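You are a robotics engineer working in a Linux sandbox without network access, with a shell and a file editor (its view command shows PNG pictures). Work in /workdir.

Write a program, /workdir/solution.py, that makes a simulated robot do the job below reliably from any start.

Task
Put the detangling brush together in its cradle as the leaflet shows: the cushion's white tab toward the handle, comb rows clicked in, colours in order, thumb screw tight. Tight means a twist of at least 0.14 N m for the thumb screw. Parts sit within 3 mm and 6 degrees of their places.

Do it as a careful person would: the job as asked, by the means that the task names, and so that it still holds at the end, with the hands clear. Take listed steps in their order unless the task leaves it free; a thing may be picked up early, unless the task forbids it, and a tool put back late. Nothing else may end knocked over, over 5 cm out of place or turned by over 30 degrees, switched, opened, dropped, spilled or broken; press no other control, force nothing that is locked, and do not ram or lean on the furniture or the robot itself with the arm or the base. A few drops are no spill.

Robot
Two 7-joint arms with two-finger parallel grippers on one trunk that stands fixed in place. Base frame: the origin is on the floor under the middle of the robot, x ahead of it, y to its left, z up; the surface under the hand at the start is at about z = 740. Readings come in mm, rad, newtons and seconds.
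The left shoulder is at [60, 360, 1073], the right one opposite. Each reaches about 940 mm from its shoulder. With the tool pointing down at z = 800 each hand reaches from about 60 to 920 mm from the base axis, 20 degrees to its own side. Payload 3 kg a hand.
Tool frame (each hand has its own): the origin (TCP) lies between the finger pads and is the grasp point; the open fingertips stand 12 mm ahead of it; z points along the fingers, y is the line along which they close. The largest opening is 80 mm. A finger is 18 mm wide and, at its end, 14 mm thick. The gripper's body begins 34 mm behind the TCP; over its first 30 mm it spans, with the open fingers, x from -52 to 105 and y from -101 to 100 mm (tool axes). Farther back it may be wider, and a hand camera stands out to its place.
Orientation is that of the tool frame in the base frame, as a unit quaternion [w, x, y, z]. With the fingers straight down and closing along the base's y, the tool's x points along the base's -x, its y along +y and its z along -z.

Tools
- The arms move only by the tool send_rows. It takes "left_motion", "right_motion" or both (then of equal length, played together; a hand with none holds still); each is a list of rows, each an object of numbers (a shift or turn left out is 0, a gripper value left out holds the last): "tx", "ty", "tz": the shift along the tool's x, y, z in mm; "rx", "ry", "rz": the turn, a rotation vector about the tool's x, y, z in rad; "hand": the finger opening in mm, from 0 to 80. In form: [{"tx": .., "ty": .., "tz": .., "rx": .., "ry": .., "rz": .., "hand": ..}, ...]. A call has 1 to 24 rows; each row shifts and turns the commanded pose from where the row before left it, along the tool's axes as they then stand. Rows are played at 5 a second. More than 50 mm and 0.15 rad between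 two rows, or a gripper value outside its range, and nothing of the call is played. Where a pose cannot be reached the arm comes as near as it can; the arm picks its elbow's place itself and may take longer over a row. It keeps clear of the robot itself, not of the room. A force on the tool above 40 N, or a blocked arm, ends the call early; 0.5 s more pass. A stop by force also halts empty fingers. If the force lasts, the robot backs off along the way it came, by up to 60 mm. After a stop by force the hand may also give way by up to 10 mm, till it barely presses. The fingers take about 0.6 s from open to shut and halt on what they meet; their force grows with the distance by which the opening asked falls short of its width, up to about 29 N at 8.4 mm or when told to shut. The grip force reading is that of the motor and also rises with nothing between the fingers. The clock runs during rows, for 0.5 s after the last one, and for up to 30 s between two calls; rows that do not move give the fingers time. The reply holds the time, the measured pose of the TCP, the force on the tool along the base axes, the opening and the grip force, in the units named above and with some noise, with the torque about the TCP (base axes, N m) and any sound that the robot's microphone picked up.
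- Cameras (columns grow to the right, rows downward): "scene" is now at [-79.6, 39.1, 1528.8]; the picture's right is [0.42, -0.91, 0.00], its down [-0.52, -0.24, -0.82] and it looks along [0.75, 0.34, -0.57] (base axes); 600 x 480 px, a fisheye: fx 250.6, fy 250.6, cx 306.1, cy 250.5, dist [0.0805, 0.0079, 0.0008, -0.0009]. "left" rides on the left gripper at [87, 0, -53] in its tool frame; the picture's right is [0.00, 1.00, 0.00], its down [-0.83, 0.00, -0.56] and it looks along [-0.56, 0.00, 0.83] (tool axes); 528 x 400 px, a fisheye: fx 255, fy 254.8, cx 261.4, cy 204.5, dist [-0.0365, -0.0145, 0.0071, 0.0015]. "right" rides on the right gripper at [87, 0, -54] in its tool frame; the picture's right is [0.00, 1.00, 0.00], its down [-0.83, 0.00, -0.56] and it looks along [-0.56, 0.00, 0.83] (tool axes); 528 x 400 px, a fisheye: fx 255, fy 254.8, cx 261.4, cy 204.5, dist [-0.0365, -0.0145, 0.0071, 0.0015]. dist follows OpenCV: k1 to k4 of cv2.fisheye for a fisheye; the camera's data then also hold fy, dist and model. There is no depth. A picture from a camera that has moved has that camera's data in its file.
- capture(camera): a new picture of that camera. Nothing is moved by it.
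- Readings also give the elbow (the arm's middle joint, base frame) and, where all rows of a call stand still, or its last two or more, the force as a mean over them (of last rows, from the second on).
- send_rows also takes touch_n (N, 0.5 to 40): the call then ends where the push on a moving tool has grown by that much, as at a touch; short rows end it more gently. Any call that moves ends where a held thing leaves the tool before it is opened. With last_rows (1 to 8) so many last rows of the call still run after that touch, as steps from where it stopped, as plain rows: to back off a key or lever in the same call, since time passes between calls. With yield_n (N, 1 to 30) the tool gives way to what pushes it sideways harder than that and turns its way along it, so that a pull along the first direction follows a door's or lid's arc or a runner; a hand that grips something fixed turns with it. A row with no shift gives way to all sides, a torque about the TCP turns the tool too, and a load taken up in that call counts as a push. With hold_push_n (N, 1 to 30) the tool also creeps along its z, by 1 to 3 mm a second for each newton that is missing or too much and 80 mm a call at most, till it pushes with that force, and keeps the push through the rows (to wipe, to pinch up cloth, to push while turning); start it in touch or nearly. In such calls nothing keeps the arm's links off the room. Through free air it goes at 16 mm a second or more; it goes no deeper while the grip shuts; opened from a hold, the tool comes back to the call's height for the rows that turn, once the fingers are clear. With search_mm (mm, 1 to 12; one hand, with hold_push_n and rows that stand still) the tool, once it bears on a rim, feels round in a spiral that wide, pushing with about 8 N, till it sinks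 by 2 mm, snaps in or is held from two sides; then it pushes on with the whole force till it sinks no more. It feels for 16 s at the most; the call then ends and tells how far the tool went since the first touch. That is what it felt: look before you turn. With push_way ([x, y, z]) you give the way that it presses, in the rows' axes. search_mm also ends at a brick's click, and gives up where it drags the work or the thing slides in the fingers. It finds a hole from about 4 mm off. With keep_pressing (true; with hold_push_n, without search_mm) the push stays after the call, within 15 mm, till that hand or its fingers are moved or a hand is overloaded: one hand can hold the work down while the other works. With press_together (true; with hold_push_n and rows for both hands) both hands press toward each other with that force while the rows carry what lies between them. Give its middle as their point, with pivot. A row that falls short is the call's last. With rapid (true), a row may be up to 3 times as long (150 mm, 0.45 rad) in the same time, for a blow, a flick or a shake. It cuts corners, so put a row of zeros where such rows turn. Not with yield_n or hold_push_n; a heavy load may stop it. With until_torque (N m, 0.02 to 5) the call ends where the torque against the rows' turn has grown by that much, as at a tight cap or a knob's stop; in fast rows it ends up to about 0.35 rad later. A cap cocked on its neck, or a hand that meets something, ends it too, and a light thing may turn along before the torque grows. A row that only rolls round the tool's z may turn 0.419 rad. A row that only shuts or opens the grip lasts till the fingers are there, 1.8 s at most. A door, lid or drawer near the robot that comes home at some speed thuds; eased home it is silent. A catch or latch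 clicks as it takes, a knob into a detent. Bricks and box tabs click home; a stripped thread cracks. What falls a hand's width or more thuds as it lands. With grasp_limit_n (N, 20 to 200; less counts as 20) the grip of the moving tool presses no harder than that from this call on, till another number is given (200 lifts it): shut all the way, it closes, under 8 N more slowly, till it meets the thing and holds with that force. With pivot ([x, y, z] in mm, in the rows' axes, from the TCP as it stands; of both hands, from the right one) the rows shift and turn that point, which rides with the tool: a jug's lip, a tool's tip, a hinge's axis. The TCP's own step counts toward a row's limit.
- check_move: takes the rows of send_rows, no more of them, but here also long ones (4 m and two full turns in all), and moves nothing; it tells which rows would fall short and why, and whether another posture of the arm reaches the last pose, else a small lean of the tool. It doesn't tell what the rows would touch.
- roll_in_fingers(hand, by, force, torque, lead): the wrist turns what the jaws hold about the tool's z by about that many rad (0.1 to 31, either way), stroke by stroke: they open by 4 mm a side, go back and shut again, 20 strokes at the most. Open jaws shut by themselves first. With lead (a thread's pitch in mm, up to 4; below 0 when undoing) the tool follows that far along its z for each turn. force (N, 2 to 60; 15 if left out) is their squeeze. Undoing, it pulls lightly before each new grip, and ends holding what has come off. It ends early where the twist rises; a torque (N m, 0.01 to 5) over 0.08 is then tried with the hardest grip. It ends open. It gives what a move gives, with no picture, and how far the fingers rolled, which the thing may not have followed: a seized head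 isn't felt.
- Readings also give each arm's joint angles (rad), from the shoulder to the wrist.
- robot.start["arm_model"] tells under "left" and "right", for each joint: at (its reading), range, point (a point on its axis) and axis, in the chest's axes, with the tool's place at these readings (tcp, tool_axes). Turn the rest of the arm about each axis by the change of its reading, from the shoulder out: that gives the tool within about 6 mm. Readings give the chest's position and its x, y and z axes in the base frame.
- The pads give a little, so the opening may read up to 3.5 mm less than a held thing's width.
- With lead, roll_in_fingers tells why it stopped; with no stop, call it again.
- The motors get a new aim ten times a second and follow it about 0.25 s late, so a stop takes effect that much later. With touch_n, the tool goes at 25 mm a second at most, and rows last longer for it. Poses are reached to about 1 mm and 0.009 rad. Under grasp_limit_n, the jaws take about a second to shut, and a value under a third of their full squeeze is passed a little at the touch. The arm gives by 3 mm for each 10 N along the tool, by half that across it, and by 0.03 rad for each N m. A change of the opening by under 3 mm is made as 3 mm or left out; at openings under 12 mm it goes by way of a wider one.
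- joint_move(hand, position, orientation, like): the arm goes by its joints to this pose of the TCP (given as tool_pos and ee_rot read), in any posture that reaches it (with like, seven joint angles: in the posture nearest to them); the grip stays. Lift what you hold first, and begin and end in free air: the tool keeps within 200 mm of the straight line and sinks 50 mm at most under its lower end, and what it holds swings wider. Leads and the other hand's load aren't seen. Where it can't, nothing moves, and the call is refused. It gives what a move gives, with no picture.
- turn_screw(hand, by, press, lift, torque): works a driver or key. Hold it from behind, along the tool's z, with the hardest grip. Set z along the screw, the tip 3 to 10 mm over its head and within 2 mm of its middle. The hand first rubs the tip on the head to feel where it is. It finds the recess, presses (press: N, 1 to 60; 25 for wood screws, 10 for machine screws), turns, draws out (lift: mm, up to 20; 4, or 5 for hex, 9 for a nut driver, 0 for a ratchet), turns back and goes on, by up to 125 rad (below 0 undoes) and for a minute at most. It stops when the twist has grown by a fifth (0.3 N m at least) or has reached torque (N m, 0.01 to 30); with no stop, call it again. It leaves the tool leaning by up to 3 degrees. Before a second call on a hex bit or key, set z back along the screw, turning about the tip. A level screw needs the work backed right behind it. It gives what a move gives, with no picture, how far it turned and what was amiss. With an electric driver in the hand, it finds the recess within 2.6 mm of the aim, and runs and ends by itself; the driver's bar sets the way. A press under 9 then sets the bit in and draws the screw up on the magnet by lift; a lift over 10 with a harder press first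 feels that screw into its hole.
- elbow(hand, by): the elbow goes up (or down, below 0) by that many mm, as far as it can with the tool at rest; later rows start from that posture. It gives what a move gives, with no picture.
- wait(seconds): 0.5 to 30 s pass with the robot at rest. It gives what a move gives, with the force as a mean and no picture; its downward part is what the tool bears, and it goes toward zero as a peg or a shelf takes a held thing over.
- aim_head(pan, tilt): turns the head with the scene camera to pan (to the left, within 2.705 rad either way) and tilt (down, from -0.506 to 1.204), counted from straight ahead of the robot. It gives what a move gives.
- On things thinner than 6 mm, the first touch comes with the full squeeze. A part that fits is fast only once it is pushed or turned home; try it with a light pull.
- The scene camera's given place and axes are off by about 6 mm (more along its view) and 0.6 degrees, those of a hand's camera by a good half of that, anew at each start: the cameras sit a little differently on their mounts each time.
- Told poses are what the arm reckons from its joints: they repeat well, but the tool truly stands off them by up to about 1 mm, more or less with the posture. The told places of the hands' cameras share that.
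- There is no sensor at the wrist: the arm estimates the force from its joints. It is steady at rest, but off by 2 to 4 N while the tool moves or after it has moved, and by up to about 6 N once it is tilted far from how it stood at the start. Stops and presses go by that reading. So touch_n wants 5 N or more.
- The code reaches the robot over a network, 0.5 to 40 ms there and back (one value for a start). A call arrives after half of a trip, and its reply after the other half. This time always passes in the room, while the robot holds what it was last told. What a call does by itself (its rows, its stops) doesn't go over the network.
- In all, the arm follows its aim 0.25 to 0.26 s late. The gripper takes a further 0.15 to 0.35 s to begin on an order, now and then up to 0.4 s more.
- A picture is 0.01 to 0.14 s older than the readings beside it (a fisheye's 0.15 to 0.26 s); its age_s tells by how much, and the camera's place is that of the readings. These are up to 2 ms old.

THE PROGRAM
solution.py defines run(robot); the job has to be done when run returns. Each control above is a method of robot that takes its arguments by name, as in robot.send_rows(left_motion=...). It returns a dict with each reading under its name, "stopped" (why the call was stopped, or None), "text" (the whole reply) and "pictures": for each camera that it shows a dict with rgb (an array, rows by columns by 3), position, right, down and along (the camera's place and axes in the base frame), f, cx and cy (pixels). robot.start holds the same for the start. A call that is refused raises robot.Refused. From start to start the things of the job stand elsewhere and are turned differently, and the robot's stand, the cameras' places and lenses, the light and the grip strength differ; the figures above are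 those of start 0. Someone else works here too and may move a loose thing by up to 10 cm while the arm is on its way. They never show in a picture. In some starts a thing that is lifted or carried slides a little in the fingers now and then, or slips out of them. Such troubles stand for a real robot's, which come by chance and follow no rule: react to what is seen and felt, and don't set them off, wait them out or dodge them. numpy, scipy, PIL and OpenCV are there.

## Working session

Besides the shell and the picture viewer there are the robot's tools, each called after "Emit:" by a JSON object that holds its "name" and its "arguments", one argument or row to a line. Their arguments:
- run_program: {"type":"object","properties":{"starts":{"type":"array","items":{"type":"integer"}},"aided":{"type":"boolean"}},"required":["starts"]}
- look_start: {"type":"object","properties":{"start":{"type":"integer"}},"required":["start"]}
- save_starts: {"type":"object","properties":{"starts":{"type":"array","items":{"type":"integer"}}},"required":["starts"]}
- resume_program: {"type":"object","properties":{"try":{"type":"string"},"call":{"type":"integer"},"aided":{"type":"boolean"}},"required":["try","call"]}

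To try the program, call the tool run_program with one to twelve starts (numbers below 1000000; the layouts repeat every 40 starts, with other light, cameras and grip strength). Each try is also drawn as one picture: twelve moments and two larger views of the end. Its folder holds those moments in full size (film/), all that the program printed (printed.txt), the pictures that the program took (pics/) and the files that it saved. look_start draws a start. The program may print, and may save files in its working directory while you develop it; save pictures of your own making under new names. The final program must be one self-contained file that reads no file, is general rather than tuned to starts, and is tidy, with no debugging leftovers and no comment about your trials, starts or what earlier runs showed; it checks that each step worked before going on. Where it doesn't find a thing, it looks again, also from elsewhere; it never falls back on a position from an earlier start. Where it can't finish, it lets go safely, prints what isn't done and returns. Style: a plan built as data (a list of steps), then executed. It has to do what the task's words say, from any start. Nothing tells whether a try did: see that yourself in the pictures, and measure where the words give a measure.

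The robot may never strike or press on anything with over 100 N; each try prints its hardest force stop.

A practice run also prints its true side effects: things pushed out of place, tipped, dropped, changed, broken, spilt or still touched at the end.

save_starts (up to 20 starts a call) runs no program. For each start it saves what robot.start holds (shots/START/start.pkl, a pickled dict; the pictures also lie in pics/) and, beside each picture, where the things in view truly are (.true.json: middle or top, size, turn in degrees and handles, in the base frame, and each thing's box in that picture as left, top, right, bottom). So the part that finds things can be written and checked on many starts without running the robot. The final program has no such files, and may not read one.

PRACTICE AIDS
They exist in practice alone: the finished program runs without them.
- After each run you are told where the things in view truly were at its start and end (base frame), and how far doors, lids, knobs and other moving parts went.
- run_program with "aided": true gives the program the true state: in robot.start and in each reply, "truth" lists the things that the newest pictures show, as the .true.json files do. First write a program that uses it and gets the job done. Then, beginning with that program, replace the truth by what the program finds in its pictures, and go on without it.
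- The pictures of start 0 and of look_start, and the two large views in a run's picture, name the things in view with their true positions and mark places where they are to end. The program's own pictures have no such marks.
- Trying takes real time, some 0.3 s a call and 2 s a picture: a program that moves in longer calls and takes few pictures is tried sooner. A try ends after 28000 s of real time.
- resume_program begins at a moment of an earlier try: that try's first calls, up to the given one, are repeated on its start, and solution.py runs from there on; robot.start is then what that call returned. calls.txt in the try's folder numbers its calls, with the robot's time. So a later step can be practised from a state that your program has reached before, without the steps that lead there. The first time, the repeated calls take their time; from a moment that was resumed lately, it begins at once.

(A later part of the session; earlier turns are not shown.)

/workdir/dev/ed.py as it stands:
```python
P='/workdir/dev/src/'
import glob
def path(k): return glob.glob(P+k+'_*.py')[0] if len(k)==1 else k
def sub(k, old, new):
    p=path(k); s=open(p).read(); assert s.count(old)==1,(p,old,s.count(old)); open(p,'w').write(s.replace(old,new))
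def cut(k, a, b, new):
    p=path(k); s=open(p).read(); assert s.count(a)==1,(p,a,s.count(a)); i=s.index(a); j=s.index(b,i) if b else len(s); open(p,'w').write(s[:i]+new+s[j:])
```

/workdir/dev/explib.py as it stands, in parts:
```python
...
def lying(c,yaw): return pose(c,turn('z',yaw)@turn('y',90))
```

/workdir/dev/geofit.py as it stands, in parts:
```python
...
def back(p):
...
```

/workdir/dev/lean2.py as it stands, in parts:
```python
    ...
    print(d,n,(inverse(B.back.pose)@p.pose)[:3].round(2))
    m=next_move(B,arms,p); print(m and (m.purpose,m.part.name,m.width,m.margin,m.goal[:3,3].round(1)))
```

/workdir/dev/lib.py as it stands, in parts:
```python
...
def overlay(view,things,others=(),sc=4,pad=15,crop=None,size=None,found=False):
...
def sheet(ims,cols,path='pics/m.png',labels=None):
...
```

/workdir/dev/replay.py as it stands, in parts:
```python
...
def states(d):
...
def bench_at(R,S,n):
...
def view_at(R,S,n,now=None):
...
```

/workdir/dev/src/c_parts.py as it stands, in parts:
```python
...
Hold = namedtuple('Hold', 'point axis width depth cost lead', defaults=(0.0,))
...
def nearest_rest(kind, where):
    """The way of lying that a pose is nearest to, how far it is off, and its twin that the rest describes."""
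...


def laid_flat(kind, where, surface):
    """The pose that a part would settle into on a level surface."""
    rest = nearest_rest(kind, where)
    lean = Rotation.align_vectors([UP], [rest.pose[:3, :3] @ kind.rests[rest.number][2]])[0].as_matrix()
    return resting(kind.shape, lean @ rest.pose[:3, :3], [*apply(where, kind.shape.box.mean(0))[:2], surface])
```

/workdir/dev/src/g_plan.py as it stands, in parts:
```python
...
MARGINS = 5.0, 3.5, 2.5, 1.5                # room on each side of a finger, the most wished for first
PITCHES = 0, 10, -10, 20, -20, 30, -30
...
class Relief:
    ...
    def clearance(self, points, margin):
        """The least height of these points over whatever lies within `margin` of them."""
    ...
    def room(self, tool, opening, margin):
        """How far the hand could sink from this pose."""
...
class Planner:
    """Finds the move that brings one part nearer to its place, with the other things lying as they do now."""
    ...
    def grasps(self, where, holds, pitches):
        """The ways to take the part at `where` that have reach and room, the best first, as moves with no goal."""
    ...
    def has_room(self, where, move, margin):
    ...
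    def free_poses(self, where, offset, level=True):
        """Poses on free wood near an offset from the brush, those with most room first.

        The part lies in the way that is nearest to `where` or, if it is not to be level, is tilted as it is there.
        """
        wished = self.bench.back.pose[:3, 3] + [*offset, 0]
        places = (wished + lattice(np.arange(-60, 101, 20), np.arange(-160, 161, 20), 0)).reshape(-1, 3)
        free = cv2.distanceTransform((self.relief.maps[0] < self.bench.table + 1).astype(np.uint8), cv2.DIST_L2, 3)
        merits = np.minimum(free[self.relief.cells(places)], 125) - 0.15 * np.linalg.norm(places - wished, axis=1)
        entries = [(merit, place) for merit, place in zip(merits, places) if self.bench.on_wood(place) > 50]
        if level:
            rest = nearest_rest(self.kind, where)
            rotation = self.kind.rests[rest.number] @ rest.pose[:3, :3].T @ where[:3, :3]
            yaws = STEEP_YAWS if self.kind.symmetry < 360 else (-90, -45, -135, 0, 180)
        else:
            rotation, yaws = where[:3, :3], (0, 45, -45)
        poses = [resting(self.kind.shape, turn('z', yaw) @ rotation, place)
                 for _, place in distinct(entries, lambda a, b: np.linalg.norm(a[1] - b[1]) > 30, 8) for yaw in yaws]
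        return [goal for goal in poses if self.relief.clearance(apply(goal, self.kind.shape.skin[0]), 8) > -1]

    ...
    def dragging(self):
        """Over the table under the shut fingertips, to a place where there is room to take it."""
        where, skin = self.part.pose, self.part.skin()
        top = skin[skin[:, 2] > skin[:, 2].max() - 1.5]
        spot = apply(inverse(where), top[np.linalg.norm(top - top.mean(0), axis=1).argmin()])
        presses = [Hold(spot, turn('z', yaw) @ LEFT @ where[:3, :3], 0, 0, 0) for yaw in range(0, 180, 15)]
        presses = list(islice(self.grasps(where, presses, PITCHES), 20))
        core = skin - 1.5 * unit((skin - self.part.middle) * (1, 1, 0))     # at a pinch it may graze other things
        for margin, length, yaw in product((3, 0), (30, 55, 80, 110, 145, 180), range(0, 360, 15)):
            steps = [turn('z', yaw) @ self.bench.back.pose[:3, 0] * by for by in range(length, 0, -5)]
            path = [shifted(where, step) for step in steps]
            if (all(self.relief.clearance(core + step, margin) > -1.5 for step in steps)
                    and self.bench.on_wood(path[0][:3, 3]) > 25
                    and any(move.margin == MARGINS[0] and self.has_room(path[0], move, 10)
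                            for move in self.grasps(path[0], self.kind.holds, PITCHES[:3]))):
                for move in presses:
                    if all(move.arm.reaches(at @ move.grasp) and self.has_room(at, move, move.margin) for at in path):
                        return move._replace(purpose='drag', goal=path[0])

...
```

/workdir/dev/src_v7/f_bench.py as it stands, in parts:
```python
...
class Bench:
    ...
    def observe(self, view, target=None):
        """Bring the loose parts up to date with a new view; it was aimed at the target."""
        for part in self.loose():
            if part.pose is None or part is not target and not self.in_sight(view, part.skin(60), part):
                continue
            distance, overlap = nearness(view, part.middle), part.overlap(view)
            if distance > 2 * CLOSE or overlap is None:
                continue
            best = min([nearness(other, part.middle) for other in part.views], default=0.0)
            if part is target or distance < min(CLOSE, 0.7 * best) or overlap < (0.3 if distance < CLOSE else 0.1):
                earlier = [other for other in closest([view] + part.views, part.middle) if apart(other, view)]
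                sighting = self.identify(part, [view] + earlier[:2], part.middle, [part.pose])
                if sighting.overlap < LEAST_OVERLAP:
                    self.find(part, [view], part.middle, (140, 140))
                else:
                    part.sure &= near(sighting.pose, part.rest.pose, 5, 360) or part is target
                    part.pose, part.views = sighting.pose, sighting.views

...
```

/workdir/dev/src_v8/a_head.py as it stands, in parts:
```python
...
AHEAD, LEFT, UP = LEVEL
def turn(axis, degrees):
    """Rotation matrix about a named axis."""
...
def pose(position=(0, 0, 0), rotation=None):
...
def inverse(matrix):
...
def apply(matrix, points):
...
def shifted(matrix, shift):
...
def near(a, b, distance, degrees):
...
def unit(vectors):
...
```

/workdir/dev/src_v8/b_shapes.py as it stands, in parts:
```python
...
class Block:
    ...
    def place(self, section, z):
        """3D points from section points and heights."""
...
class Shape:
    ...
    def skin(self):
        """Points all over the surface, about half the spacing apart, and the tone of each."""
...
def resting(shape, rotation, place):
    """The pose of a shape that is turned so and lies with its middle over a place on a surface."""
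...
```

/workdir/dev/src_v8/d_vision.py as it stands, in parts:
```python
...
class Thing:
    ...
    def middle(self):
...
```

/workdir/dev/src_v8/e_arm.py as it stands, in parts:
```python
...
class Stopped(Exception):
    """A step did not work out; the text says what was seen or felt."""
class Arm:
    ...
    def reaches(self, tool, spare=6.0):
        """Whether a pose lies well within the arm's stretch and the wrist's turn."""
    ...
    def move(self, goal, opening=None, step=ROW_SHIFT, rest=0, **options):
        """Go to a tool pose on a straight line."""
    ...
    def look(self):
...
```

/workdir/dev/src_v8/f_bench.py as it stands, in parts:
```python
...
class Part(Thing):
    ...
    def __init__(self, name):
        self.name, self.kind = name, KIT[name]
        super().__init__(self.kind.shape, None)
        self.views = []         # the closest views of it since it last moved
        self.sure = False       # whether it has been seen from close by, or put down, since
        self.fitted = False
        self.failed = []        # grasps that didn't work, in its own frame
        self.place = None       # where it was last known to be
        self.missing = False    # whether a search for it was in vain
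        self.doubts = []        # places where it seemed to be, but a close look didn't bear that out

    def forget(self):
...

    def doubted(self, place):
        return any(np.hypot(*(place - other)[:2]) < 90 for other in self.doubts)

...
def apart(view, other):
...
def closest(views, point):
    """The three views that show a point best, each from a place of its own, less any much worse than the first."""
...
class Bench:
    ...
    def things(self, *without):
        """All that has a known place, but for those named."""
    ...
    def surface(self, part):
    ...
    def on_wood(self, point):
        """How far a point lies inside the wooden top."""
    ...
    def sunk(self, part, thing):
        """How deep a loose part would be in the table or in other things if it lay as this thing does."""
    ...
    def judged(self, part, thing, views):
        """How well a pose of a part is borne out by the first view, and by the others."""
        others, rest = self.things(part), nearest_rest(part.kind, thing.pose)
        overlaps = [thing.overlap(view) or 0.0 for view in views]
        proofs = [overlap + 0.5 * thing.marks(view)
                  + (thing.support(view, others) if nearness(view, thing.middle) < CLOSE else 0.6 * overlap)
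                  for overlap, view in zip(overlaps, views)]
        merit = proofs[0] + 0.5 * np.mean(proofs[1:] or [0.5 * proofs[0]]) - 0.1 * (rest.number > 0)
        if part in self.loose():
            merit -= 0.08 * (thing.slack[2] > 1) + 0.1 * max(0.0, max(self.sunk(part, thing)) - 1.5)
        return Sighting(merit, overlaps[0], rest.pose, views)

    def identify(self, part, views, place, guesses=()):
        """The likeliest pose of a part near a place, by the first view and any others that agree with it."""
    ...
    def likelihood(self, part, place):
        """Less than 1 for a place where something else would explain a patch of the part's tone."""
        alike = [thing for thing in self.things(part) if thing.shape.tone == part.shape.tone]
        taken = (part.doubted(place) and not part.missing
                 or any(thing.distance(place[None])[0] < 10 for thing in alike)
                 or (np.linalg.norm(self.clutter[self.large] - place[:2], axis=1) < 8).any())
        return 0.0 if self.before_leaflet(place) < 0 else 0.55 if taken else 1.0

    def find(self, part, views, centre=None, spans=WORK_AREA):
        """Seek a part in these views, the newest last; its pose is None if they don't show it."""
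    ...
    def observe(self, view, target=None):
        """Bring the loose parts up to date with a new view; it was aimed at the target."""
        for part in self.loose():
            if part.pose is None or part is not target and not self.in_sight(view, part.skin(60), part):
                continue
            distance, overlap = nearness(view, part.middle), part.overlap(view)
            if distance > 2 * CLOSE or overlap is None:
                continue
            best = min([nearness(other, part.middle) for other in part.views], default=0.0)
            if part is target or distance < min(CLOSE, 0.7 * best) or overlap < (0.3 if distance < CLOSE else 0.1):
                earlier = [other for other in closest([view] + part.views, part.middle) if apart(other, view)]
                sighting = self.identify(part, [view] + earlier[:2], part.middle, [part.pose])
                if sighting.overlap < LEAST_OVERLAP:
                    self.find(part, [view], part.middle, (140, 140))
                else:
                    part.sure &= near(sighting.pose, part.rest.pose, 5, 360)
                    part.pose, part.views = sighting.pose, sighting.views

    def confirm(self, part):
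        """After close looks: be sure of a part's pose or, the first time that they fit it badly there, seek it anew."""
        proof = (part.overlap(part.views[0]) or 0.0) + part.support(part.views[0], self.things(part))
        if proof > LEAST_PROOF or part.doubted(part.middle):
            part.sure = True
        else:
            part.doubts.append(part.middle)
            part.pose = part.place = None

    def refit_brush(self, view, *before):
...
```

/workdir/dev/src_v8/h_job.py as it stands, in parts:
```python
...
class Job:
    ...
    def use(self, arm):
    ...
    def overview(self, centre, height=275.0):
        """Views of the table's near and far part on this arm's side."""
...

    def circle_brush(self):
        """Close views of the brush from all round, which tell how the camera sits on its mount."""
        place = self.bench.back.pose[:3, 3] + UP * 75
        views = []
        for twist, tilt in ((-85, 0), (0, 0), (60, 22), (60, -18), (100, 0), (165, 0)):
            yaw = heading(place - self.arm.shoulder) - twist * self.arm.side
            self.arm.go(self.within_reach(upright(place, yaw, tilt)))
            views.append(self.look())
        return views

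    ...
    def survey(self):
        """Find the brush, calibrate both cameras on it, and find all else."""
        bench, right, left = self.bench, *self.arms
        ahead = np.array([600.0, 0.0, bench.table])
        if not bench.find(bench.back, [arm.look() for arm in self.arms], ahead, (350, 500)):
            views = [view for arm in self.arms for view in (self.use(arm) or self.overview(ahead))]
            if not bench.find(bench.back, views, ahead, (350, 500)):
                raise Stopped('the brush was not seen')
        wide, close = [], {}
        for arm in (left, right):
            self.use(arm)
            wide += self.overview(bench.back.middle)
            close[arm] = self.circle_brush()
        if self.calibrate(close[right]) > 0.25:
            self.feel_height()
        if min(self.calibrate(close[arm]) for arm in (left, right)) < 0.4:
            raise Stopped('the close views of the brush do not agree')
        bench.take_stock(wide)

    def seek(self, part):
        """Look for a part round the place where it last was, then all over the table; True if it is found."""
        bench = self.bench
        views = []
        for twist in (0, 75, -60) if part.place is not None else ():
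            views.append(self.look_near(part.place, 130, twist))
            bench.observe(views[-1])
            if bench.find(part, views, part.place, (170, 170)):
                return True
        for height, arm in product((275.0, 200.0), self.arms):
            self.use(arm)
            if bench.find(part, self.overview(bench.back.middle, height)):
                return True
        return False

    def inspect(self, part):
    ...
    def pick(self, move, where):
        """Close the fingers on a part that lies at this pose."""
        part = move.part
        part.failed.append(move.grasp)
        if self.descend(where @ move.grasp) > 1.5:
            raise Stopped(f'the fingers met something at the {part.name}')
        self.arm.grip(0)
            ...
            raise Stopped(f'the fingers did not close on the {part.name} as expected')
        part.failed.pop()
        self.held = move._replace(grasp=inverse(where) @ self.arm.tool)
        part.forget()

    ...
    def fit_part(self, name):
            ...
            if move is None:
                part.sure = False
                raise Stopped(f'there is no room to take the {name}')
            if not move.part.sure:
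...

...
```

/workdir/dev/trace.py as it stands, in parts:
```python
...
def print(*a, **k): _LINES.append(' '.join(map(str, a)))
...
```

```bash
cd /workdir && cat > dev/show.py <<'EOF'
from replay import *
ims=[];labs=[]
for a in sys.argv[1:]:
    d,n0,name=a.split(':'); name=name.replace('_',' '); R,S=states(d); ks=sorted(S); n=max(m for m in S if m<=int(n0)); nx=ks[min(ks.index(n)+1,len(ks)-1)]
    B=bench_at(R,S,nx); v=view_at(R,S,n); p=B.parts[name]
    ims.append(overlay(v,[p] if p.pose is not None else [],B.things(p),pad=70,size=(480,380))); labs.append(a)
sheet(ims,min(len(ims),3),labels=labs)
EOF
./py dev/show.py 039_start169:279:red_row 039_start169:275:red_row 039_start162:544:green_row; grep -n 'thumb screw' runs/039_start164/trace.txt | grep -E 'approach|inspect|DROP' | sed -E 's/ov [0-9.]+ sup [0-9.]+ nv[0-9]//' | sed -n '8,26p' | cut -c1-170;  grep -n 'orange row' runs/039_start168/trace.txt | grep -E 'approach|inspect|DROP' | sed -E 's/ov [0-9.]+ sup [0-9.]+ nv[0-9]//' | sed -n '5,22p' | cut -c1-170
```

```text
120:   #570 inspect -> thumb screw [ 408.1 -162.8  750.6] r0/0  err [ 1.1 -0.8 -0.4] ttilt 90
121:#570 t928 approach fit right w21.2 m5.0 lean 55 thumb screw [ 408.1 -162.8  750.6] r0/0  err [ 1.1 -0.8 -0.4] ttilt 90
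123:set the thumb screw in its hole: DROPPED at [-25.   8.   0.]
127:   #599 inspect -> thumb screw [568.6 -88.4 769.2] r0/87  err [ 0.6 -0.4 -0.8] ttilt 0
128:#599 t979 approach shift right w21.2 m5.0 lean 0 thumb screw [568.6 -88.4 769.2] r0/87  err [ 0.6 -0.4 -0.8] ttilt 0
130:   #619 inspect -> thumb screw [ 404.5 -156.4  759.1] r0/22  err [0.5 5.6 5.1] ttilt 0
131:#619 t1014 approach shift right w21.2 m5.0 lean 1 thumb screw [ 404.5 -156.4  759.1] r0/22  err [0.5 5.6 5.1] ttilt 0
132:   #623 approach -> REPLAN thumb screw [ 403.6 -157.6  758.2] r0/38  err [-0.4  4.4  4.2] ttilt 0
133:#623 t1021 approach shift right w21.2 m5.0 lean 20 thumb screw [ 403.6 -157.6  758.2] r0/38  err [-0.4  4.4  4.2] ttilt 0
134:   #628 approach -> REPLAN thumb screw [ 404.8 -164.   753.3] r0/80  err [ 0.8 -2.  -0.7] ttilt 0
135:   #634 inspect -> thumb screw [ 404.9 -163.1  753.4] r0/84  err [ 0.9 -1.1 -0.6] ttilt 0
136:#634 t1039 approach shift right w21.2 m5.0 lean 0 thumb screw [ 404.9 -163.1  753.4] r0/84  err [ 0.9 -1.1 -0.6] ttilt 0
138:   #654 inspect -> thumb screw [ 403.9 -163.8  753.7] r0/82  err [-0.1 -1.8 -0.3] ttilt 0
139:#654 t1068 approach shift right w21.2 m5.0 lean 0 thumb screw [ 403.9 -163.8  753.7] r0/82  err [-0.1 -1.8 -0.3] ttilt 0
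141:   #674 inspect -> thumb screw [ 403.  -163.5  753.6] r0/82  err [ 1.  -1.5 -0.4] ttilt 0
142:#674 t1099 approach shift right w21.2 m5.0 lean 0 thumb screw [ 403.  -163.5  753.6] r0/82  err [ 1.  -1.5 -0.4] ttilt 0
144:   #694 inspect -> thumb screw [ 404.2 -162.6  753.2] r0/83  err [ 1.2 -1.6 -0.8] ttilt 0
145:#694 t1131 approach shift right w21.2 m5.0 lean 0 thumb screw [ 404.2 -162.6  753.2] r0/83  err [ 1.2 -1.6 -0.8] ttilt 0
147:   #714 inspect -> thumb screw [ 403.3 -162.4  753.8] r0/80  err [-0.7 -1.4 -0.2] ttilt 0
45:#235 t402 approach shift right w36.5 m5.0 lean 10 orange row [542.5 283.7 744.3] r0/0  err [ 0.5 -0.3  0.3] ttilt 90
46:   #243 approach -> REPLAN orange row [542.4 284.4 747.4] r0/12  err [0.4 0.4 3.4] ttilt 90
47:   #255 inspect -> orange row [542.5 283.6 744.3] r0/0  err [ 0.5 -0.4  0.3] ttilt 90
48:#255 t449 approach shift right w36.5 m5.0 lean 10 orange row [542.5 283.6 744.3] r0/0  err [ 0.5 -0.4  0.3] ttilt 90
49:   #262 approach -> REPLAN orange row [542.6 284.3 747.4] r0/11  err [0.6 0.3 3.4] ttilt 90
50:   #274 inspect -> orange row [542.4 283.7 744.3] r0/0  err [ 0.4 -0.3  0.3] ttilt 90
51:#274 t491 approach shift right w36.5 m5.0 lean 10 orange row [542.4 283.7 744.3] r0/0  err [ 0.4 -0.3  0.3] ttilt 90
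52:   #280 approach -> REPLAN orange row [542.3 284.5 747.6] r0/12  err [0.3 0.5 3.6] ttilt 90
53:   #291 inspect -> orange row [542.5 283.7 744.3] r0/0  err [ 0.5 -0.3  0.3] ttilt 90
54:#291 t533 approach shift right w36.5 m5.0 lean 10 orange row [542.5 283.7 744.3] r0/0  err [ 0.5 -0.3  0.3] ttilt 90
55:   #299 approach -> REPLAN orange row [542.4 284.3 747.3] r0/11  err [0.4 0.3 3.3] ttilt 90
56:   #310 inspect -> orange row [542.3 283.6 744.3] r0/0  err [ 0.3 -0.4  0.3] ttilt 90
57:#310 t577 approach shift right w36.5 m5.0 lean 10 orange row [542.3 283.6 744.3] r0/0  err [ 0.3 -0.4  0.3] ttilt 90
58:   #317 approach -> REPLAN orange row [542.1 284.4 747.6] r0/12  err [0.1 0.4 3.6] ttilt 90
59:   #329 inspect -> orange row [542.4 283.8 744.3] r0/0  err [ 0.4 -0.2  0.3] ttilt 90
60:#329 t620 approach shift right w36.5 m5.0 lean 10 orange row [542.4 283.8 744.3] r0/0  err [ 0.4 -0.2  0.3] ttilt 90
61:   #337 approach -> REPLAN orange row [542.5 284.4 747.3] r0/12  err [0.5 0.4 3.3] ttilt 90
64:   #350 inspect -> orange row [542.3 283.9 744.3] r0/0  err [ 0.3 -0.1  0.3] ttilt 90
```

View /workdir/pics/m.png

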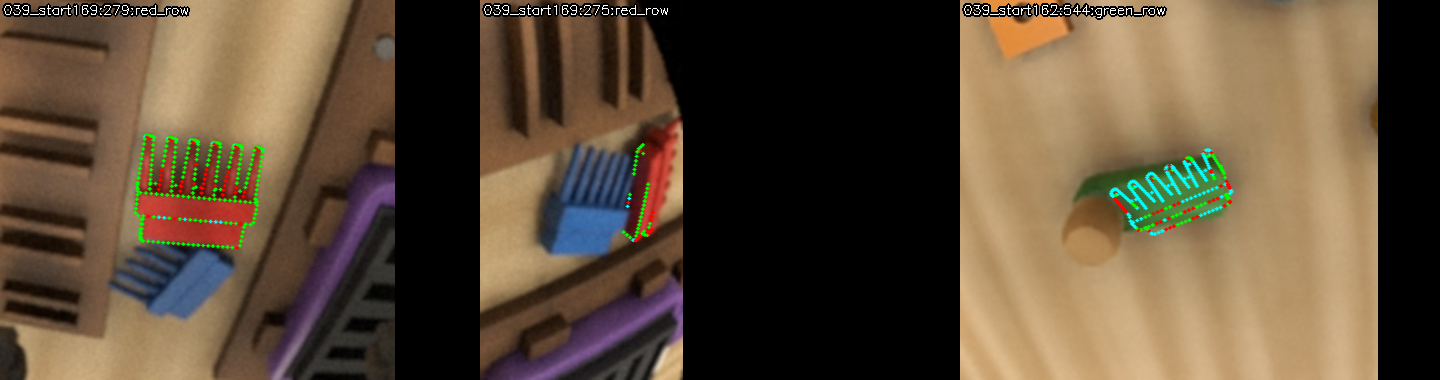

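```bash
cd /workdir && cat > dev/dbg1.py <<'EOF'
from replay import *
class FA(Arm):
    def __init__(s,name):
        s.name=name; s.side=1 if name=='left' else -1; s.shoulder=np.array([60,360*s.side,1073.])
arms=[FA('right'),FA('left')]
R,S=states('039_start169'); n=min(m for m in S if m>279); B=bench_at(R,S,n); p=B.parts['red row']
for k in ('red row','blue row','rack','holder'): print(k,(inverse(B.back.pose)@B.parts[k].pose)[:3].round(2).tolist())
P=Planner(B,arms,p); where,skin=p.pose,p.skin()
core=skin-1.5*unit((skin-p.middle)*(1,1,0))
for yaw in (-30,-15,0,15,30,180):
    d=turn('z',yaw)@B.back.pose[:3,0]
    print(yaw,[round(P.relief.clearance(core+d*by,0),1) for by in (5,10,20,30,55,80,110,145,180)],[max([m.margin for m in P.grasps(shifted(where,d*by),p.kind.holds,PITCHES[:3]) if m.margin<5 or P.has_room(shifted(where,d*by),m,10)],default=0) for by in (10,30,55,80,110,145,180)])
print('---')
R,S=states('039_start168')
B=bench_at(R,S,262); p=B.parts['orange row']; v=view_at(R,S,262)
earlier=[o for o in closest([v]+p.views,p.middle) if apart(o,v)]
J=B.judged
def jj(part,thing,views):
    s=J(part,thing,views); r=nearest_rest(part.kind,thing.pose); log.append((round(s.merit,2),len(views),round(s.overlap,2),round(r.degrees),thing.middle.round(1).tolist(),thing.slack[2],np.round(B.sunk(part,thing),1).tolist())); return s
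log=[]; B.judged=jj
B.identify(p,[v]+earlier[:2],p.middle,[p.pose])
for l in sorted(log,reverse=True)[:8]: print(l)
sheet([overlay(w,[p],pad=40,size=(400,300)) for w in [v]+earlier[:2]],3)
EOF
./py dev/dbg1.py
```

```text
red row [[-0.21, -0.05, 0.98, 10.12], [0.05, 1.0, 0.06, 71.48], [-0.98, 0.07, -0.21, 9.51]]
blue row [[-0.0, -0.94, 0.35, -15.94], [-0.0, 0.35, 0.94, 58.62], [-1.0, 0.0, -0.0, 5.75]]
rack [[-1.0, 0.0, -0.0, 35.89], [-0.0, -1.0, 0.0, 119.52], [-0.0, 0.0, 1.0, -0.24]]
holder [[-0.78, -0.63, -0.0, 170.92], [0.63, -0.78, 0.0, 105.12], [-0.0, 0.0, 1.0, 0.07]]
-30 [0.7, 0.7, 0.6, -7.6, -9.0, -17.3, -22.2, -21.4, 0.3] [0, 0, 0, 0, 0, 5.0, 5.0]
-15 [0.7, 0.7, 0.6, 0.6, -7.6, -7.9, -4.7, 0.4, 0.3] [0, 0, 0, 0, 0, 0, 5.0]
0 [0.7, 0.7, 0.6, 0.6, 0.6, 0.5, 0.5, 0.4, 0.3] [0, 0, 0, 0, 3.5, 0, 5.0]
15 [0.7, 0.7, -1.1, -1.8, -2.4, -8.9, -3.0, -17.9, 0.3] [0, 0, 0, 3.5, 5.0, 3.5, 5.0]
30 [0.7, -1.0, -1.9, -6.9, -8.5, -9.4, -9.6, 0.4, 0.3] [0, 0, 0, 0, 0, 3.5, 3.5]
180 [-4.1, -5.9, -9.3, -9.3, -9.5, 0.5, 0.5, 0.4, 0.3] [0, 0, 0, 0, 5.0, 5.0, 5.0]
---
(np.float64(2.04), 3, 0.84, 11, [542.6, 284.3, 747.4], np.float64(4.0), [-59.3, -2.8])
(np.float64(1.94), 1, 0.74, 0, [542.0, 284.8, 744.3], np.float64(0.01), [-59.9, -0.0])
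(np.float64(1.86), 3, 0.69, 0, [542.5, 283.6, 744.3], np.float64(0.01), [-58.8, -0.0])
(np.float64(1.86), 3, 0.69, 0, [542.5, 283.5, 744.3], np.float64(0.01), [-58.8, -0.0])
(np.float64(1.86), 3, 0.69, 0, [542.5, 283.5, 744.3], np.float64(0.01), [-58.8, -0.0])
(np.float64(1.86), 3, 0.69, 0, [542.5, 283.5, 744.3], np.float64(0.01), [-58.8, -0.0])
(np.float64(1.78), 3, 0.71, 2, [542.5, 283.9, 744.8], np.float64(4.0), [-59.5, -0.3])
(np.float64(1.44), 3, 0.76, 0, [549.1, 285.6, 744.3], np.float64(0.01), [-54.5, -0.1])
```

View /workdir/pics/m.png

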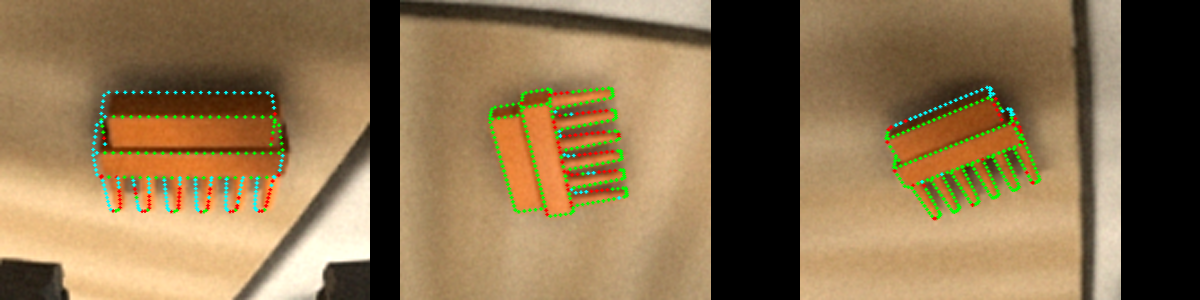

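```bash
cd /workdir && cat > dev/dbg2.py <<'EOF'
from replay import *
class FA(Arm):
    def __init__(s,name):
        s.name=name; s.side=1 if name=='left' else -1; s.shoulder=np.array([60,360*s.side,1073.])
arms=[FA('right'),FA('left')]
R,S=states('039_start169'); n=min(m for m in S if m>279); B=bench_at(R,S,n); p=B.parts['red row']
P=Planner(B,arms,p); where,skin=p.pose,p.skin()
core=skin-1.5*unit((skin-p.middle)*(1,1,0))
d=B.back.pose[:3,0]
print([round(P.relief.clearance(core+d*by,0),1) for by in range(5,181,5)])
top = skin[skin[:, 2] > skin[:, 2].max() - 1.5]
spot = apply(inverse(where), top[np.linalg.norm(top - top.mean(0), axis=1).argmin()]); print(spot, apply(inverse(B.back.pose)@where,spot))
presses = [Hold(spot, turn('z', yaw) @ LEFT @ where[:3, :3], 0, 0, 0) for yaw in range(0, 180, 15)]
presses = list(islice(P.grasps(where, presses, PITCHES), 20)); print(len(presses),[m.margin for m in presses])
for m in presses[:6]:
    print([(int(m.arm.reaches(shifted(where,d*by)@m.grasp)),round(P.relief.room(shifted(where,d*by)@m.grasp,2*m.margin,m.margin))) for by in range(0,181,15)])
print(B.on_wood(shifted(where,d*180)[:3,3]))
EOF
./py dev/dbg2.py; cat dev/obstest.py
```

```text
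[0.7, 0.7, 0.6, 0.6, 0.6, 0.6, 0.6, 0.6, 0.6, 0.6, 0.6, 0.6, 0.5, 0.5, 0.5, 0.5, 0.5, 0.5, 0.5, 0.5, 0.5, 0.5, 0.4, 0.4, 0.4, 0.4, 0.4, 0.4, 0.4, 0.4, 0.4, 0.4, 0.3, 0.3, 0.3, 0.3]
[-3.15        9.76730388  4.79146341] [14.99515966 81.3280266  12.22987593]
20 [5.0, 5.0, 5.0, 5.0, 5.0, 5.0, 5.0, 5.0, 5.0, 5.0, 5.0, 5.0, 5.0, 5.0, 5.0, 5.0, 5.0, 5.0, 5.0, 5.0]
[(1, 1), (1, 0), (1, 0), (1, 8), (1, 2), (1, 8), (1, 0), (1, 0), (1, 7), (1, -6), (1, -6), (1, -6), (1, 12)]
[(1, 1), (1, 0), (1, 2), (1, 2), (1, 0), (1, 8), (1, 2), (1, 7), (1, 7), (1, -6), (1, -6), (1, -6), (1, 12)]
[(1, 2), (1, 2), (1, 2), (1, 2), (1, 2), (1, 8), (1, 2), (1, 7), (1, 7), (1, -6), (1, -6), (1, -6), (1, -6)]
[(1, 1), (1, 4), (1, 8), (1, 2), (1, 8), (1, 2), (1, 0), (1, 7), (1, 12), (1, -6), (1, -6), (1, -6), (1, 12)]
[(1, 2), (1, 0), (1, 2), (1, 0), (1, 0), (1, 8), (1, 2), (1, 7), (1, 7), (1, -6), (1, -6), (1, -6), (1, -6)]
[(1, 1), (1, 4), (1, 8), (1, 8), (1, 8), (1, 8), (1, 7), (1, 7), (1, 12), (1, -6), (1, -6), (1, -6), (1, 12)]
224.727294921875
"""re-run observe() on logged inspect/approach views; usage: obstest.py RUNGLOB [odd|all] [part]"""
from replay import *
import time
def tname(n): return {'cushion': 'brush cushion', 'frame': 'brush frame'}.get(n, n.replace(' row', ' comb row'))
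def cases(d):
    R,S=states(d)
    for n in sorted(S):
        s=S[n]
        if s['caller'] not in('approach','look_near') or s['held']: continue
        tr=R.log[n][2].get('truth') or []
        r=next(l[2] for l in R.log[n::-1] if 'right_ee_rot' in l[2]); tool=tool_of(r,R.log[n][1]['camera'])
        best=None
        for k,p in s['poses'].items():
            if p is None or k in s['fitted'] or not KIT[k].seat: continue
            m=apply(inverse(tool),apply(p,KIT[k].shape.box.mean(0)))
            dist=np.hypot(m[0],m[1])
            if dist<30 and (best is None or dist<best[0]): best=(dist,k)
        t=best and next((o for o in tr if o['name']==tname(best[1])),None)
        if t: yield R,S,n,best[1],t
def tilt_of(p): return np.degrees(np.arccos(np.clip(p.pose[2,2],-1,1)))
if __name__=='__main__':
    mode=sys.argv[2] if len(sys.argv)>2 else 'odd'; bad=tot=0; merits=[]
    for d in sorted(glob.glob('/workdir/runs/'+sys.argv[1])):
        seen={}
        for R,S,n,k,t in cases(d):
            flatz={'cushion':746,'frame':744,'thumb screw':751}.get(k,744)
            odd=not(t['tilt'] in(0,90,180) and (abs(t['centre'][2]-flatz)<1.5 or t['centre'][2] in(757,754)))
            if len(sys.argv)>3 and sys.argv[3] not in k: continue
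            key=(k,tuple(np.round(np.array(t['centre'])/10)))
            seen[key]=seen.get(key,0)+1
            if mode=='odd' and not odd or seen[key]>4 or mode=='some' and (n%7): continue
            B=bench_at(R,S,n); p=B.parts[k]; v=view_at(R,S,n); t0=time.time(); B.observe(v,p); tot+=1
            if p.pose is None: print(os.path.basename(d),n,k,'LOST',t['centre'],t['tilt']); bad+=1; continue
            e=p.middle-t['centre']; dt=tilt_of(p)-t['tilt']; p.slack=np.zeros(6); m=B.judged(p,p,p.views).merit
            wrong=np.abs(e).max()>2.6 or abs(dt)>7; bad+=wrong
            if len(p.views)>1 and not wrong: merits.append(m)
            if wrong or mode=='odd': print(os.path.basename(d),n,k,'err',e.round(1),'tilt %.0f/%d'%(tilt_of(p),t['tilt']),'z',t['centre'][2],'nv',len(p.views),'merit %.2f'%m,'%.1fs'%(time.time()-t0),'WRONG'*int(wrong))
    print('bad',bad,'of',tot,'merit pct',np.percentile(merits,[2,10,25,50]).round(2) if merits else '')
```

```bash
cd /workdir && cp -r dev/src dev/src_v9 && cat > /tmp/e.py <<'EOF'
from ed import sub
sub('f', "part.sure &= near(sighting.pose, part.rest.pose, 5, 360)\n", "part.sure &= near(sighting.pose, part.rest.pose, 5, 360) or part is target\n")
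sub('f', """            merit -= 0.08 * (thing.slack[2] > 1) + 0.1 * max(0.0, max(self.sunk(part, thing)) - 1.5)
""", """            in_things, in_table = self.sunk(part, thing)
            merit -= 0.1 * max(0.0, in_things - 1.5, in_table - 1.5)
            if thing.slack[2] > 1:      # a leaning pose is less likely, the more so with nothing to lean on
                merit -= 0.08 if in_things > -8 else 0.3
""")
sub('f', """    def doubted(self, place):
""", """    def doubt(self):
        \"\"\"Have it sought anew, for what was taken for it may be something else.\"\"\"
        self.doubts.append(self.middle)
        self.forget()
        self.place = None

    def doubted(self, place):
""")
sub('f', """            part.doubts.append(part.middle)
            part.pose = part.place = None
""", """            part.doubt()
""")
sub('f', """        alike = [thing for thing in self.things(part) if thing.shape.tone == part.shape.tone]
""", """        alike = [thing for thing in self.things(part) if thing.shape.tone == part.shape.tone]
        foreign = self.clutter if part.handled else self.clutter[self.large]    # else a small patch may be its own
""")
sub('f', """np.linalg.norm(self.clutter[self.large] - place[:2], axis=1)""", """np.linalg.norm(foreign - place[:2], axis=1)""")
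sub('f', """        self.fitted = False
""", """        self.handled = self.fitted = False
""")
sub('h', """        part.failed.pop()
""", """        part.failed.pop()
        part.handled = True
""")
sub('h', """                part.sure = False
                raise Stopped(f'there is no room""", """                part.doubt()
                raise Stopped(f'there is no room""")
sub('h', """        for height, arm in product((275.0, 200.0), self.arms):
            self.use(arm)
            if bench.find(part, self.overview(bench.back.middle, height)):
                return True
        return False
""", """        return any(bench.find(part, self.overviews(bench.back.middle, height)) for height in (275.0, 200.0))
""")
sub('h', """    def circle_brush(self):
""", """    def overviews(self, centre, height=275.0):
        views = []
        for arm in reversed(self.arms):
            self.use(arm)
            views += self.overview(centre, height)
        return views

    def circle_brush(self):
""")
sub('h', """        if not bench.find(bench.back, [arm.look() for arm in self.arms], ahead, (350, 500)):
            views = [view for arm in self.arms for view in (self.use(arm) or self.overview(ahead))]
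            if not bench.find(bench.back, views, ahead, (350, 500)):
                raise Stopped('the brush was not seen')
""", """        if not (bench.find(bench.back, [arm.look() for arm in self.arms], ahead, (350, 500))
                or bench.find(bench.back, self.overviews(ahead), ahead, (350, 500))):
            raise Stopped('the brush was not seen')
""")
sub('c', '''def laid_flat(kind, where, surface):
    """The pose that a part would settle into on a level surface."""
    rest = nearest_rest(kind, where)
    lean = Rotation.align_vectors([UP], [rest.pose[:3, :3] @ kind.rests[rest.number][2]])[0].as_matrix()
    return resting(kind.shape, lean @ rest.pose[:3, :3], [*apply(where, kind.shape.box.mean(0))[:2], surface])
''', '''def righting(kind, where, degrees=180.0):
    """The turn, of so many degrees at most, that takes a part toward the nearest way of lying."""
    rest = nearest_rest(kind, where)
    lean = Rotation.align_vectors([UP], [rest.pose[:3, :3] @ kind.rests[rest.number][2]])[0].as_rotvec()
    return Rotation.from_rotvec(lean * degrees / max(degrees, rest.degrees)).as_matrix()


def laid_flat(kind, where, surface):
    """The pose that a part would settle into on a level surface."""
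    rotation = righting(kind, where) @ nearest_rest(kind, where).pose[:3, :3]
    return resting(kind.shape, rotation, [*apply(where, kind.shape.box.mean(0))[:2], surface])
''')
sub('g', """        The part lies in the way that is nearest to `where` or, if it is not to be level, is tilted as it is there.
""", """        The part lies in the way that is nearest to `where` or, if it is not to be level, is only turned toward that.
""")
sub('g', """            rotation = self.kind.rests[rest.number] @ rest.pose[:3, :3].T @ where[:3, :3]
""", """            rotations = [self.kind.rests[rest.number] @ rest.pose[:3, :3].T @ where[:3, :3]]
""")
sub('g', """            rotation, yaws = where[:3, :3], (0, 45, -45)
        poses = [resting(self.kind.shape, turn('z', yaw) @ rotation, place)
""", """            rotations, yaws = [righting(self.kind, where, 25) @ where[:3, :3], where[:3, :3]], (0, 45, -45)
        poses = [resting(self.kind.shape, turn('z', yaw) @ rotation, place) for rotation in rotations
""")
sub('g', """top[np.linalg.norm(top - top.mean(0), axis=1).argmin()])""", """top[np.linalg.norm(top - self.part.middle, axis=1).argmin()])""")
sub('g', """                    if all(move.arm.reaches(at @ move.grasp) and self.has_room(at, move, move.margin) for at in path):
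""", """                    if all(move.arm.reaches(tool) and self.relief.room(tool, 0, MARGINS[-1]) > 0.5
                           for tool in (at @ move.grasp for at in path)):
""")
EOF
./py /tmp/e.py && awk 'length>120' dev/src/*.py; sed -i 's/d,n0=a.split(.:.); R,S=states(d); n=min(m for m in S if m>=int(n0)); B=bench_at(R,S,n); p=B.parts\[.cushion.\]/d,n0,*k=a.split(":"); R,S=states(d); n=min(m for m in S if m>=int(n0)); B=bench_at(R,S,n); p=B.parts[(k or ["cushion"])[0].replace("_"," ")]/; s/m.goal\[:3,3\].round(1)))/m.goal[:3,3].round(1),round(nearest_rest(m.part.kind,m.goal).degrees)))/' dev/lean2.py; ./py dev/lean2.py 039_start169:280:red_row 039_start164:600:thumb_screw 039_start164:655:thumb_screw 037_start149:107 038_start161:140| grep '^(\|None'
```

```text
('drag', 'red row', 0, 5.0, array([ 662.8, -220.9,  749.6]), 13)
('shift', 'thumb screw', 21.2, 5.0, array([ 403. , -163.1,  755. ]), 62)
('shift', 'thumb screw', 21.2, 5.0, array([ 403.4, -161.4,  754.4]), 57)
('shift', 'cushion', 43, 2.5, array([ 421.5, -160. ,  743.7]), 0)
('shift', 'cushion', 43, 5.0, array([ 470.8, -260.2,  744.2]), 0)
```

```bash
cd /workdir && cat > /tmp/e.py <<'EOF'
from ed import sub
sub('f', """        self.doubts.append(self.middle)
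        self.forget()
        self.place = None
""", """        self.doubts.append(self.middle)
        self.forget()
""")
sub('h', """        bench = self.bench
        views = []
        for twist in (0, 75, -60) if part.place is not None else ():
""", """        bench, views = self.bench, []
        promising = part.place is not None and (part.missing or not part.doubted(part.place))
        for twist in (0, 75, -60) if promising else ():
""")
EOF
./py /tmp/e.py; ls dev/*.py | tr '\n' ' '; grep -l -i 'resum' dev/*.py; (./py dev/obstest.py '03[79]_start*' odd > /tmp/obs_new.txt 2>&1 &) ; sleep 1; echo started
```

```text
dev/aimstats.py dev/base0.py dev/bias.py dev/bias2.py dev/calls.py dev/cam0.py dev/dbg1.py dev/dbg2.py dev/dims.py dev/durs.py dev/ed.py dev/ends.py dev/exp1.py dev/explib.py dev/final_a.py dev/final_b.py dev/flip.py dev/fliptest.py dev/geofit.py dev/leaflets.py dev/lean1.py dev/lean2.py dev/lib.py dev/mosaic.py dev/obstest.py dev/ovstats.py dev/percep.py dev/plantest.py dev/postures.py dev/prooftest.py dev/pushstats.py dev/relief.py dev/replay.py dev/rimstats.py dev/screwset.py dev/screwstats.py dev/show.py dev/sighttest.py dev/stress.py dev/stress2.py dev/stress3.py dev/tab.py dev/tones.py dev/tonestats.py dev/trace.py dev/twist.py dev/v.py started
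```

```bash
cd /workdir; cat /tmp/obs_new.txt | tail -30; grep -c . /tmp/obs_new.txt; grep -E 'WRONG|LOST' /tmp/obs_new.txt | head -30; ps aux | grep obstest | head; ls dev dev/src; wc -l dev/src/*
```

```text
0
agent    21823  0.0  0.0   4320  2620 ?        S    10:56   0:00 grep obstest
dev:
aimstats.py
base0.py
bias.py
bias2.py
build.sh
calls.py
cam0.py
dbg1.py
dbg2.py
dims.py
durs.py
ed.py
ends.py
exp1.py
explib.py
final_a.py
final_b.py
flip.py
fliptest.py
geo0.pkl
geofit.py
leaflets.py
lean1.py
lean2.py
lib.py
mosaic.py
obstest.py
ovstats.py
percep.py
plantest.py
postures.py
prooftest.py
pushstats.py
relief.py
replay.py
rimstats.py
screwset.py
screwstats.py
show.py
sighttest.py
src
src_v0
src_v1
src_v2
src_v3
src_v4
src_v5
src_v6
src_v7
src_v8
src_v9
stress.py
stress2.py
stress3.py
tab.py
tones.py
tonestats.py
trace.py
troubles.sh
twist.py
v.py

dev/src:
a_head.py
b_shapes.py
c_parts.py
d_vision.py
e_arm.py
f_bench.py
g_plan.py
h_job.py
   89 dev/src/a_head.py
  200 dev/src/b_shapes.py
  131 dev/src/c_parts.py
  319 dev/src/d_vision.py
  131 dev/src/e_arm.py
  297 dev/src/f_bench.py
  219 dev/src/g_plan.py
  448 dev/src/h_job.py
 1834 total
```

```bash
cd /workdir; cat dev/build.sh
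```

```text
#!/bin/bash
# usage: build.sh [extra files appended]
cd /workdir; cat dev/src/*.py "$@" > solution.py
```

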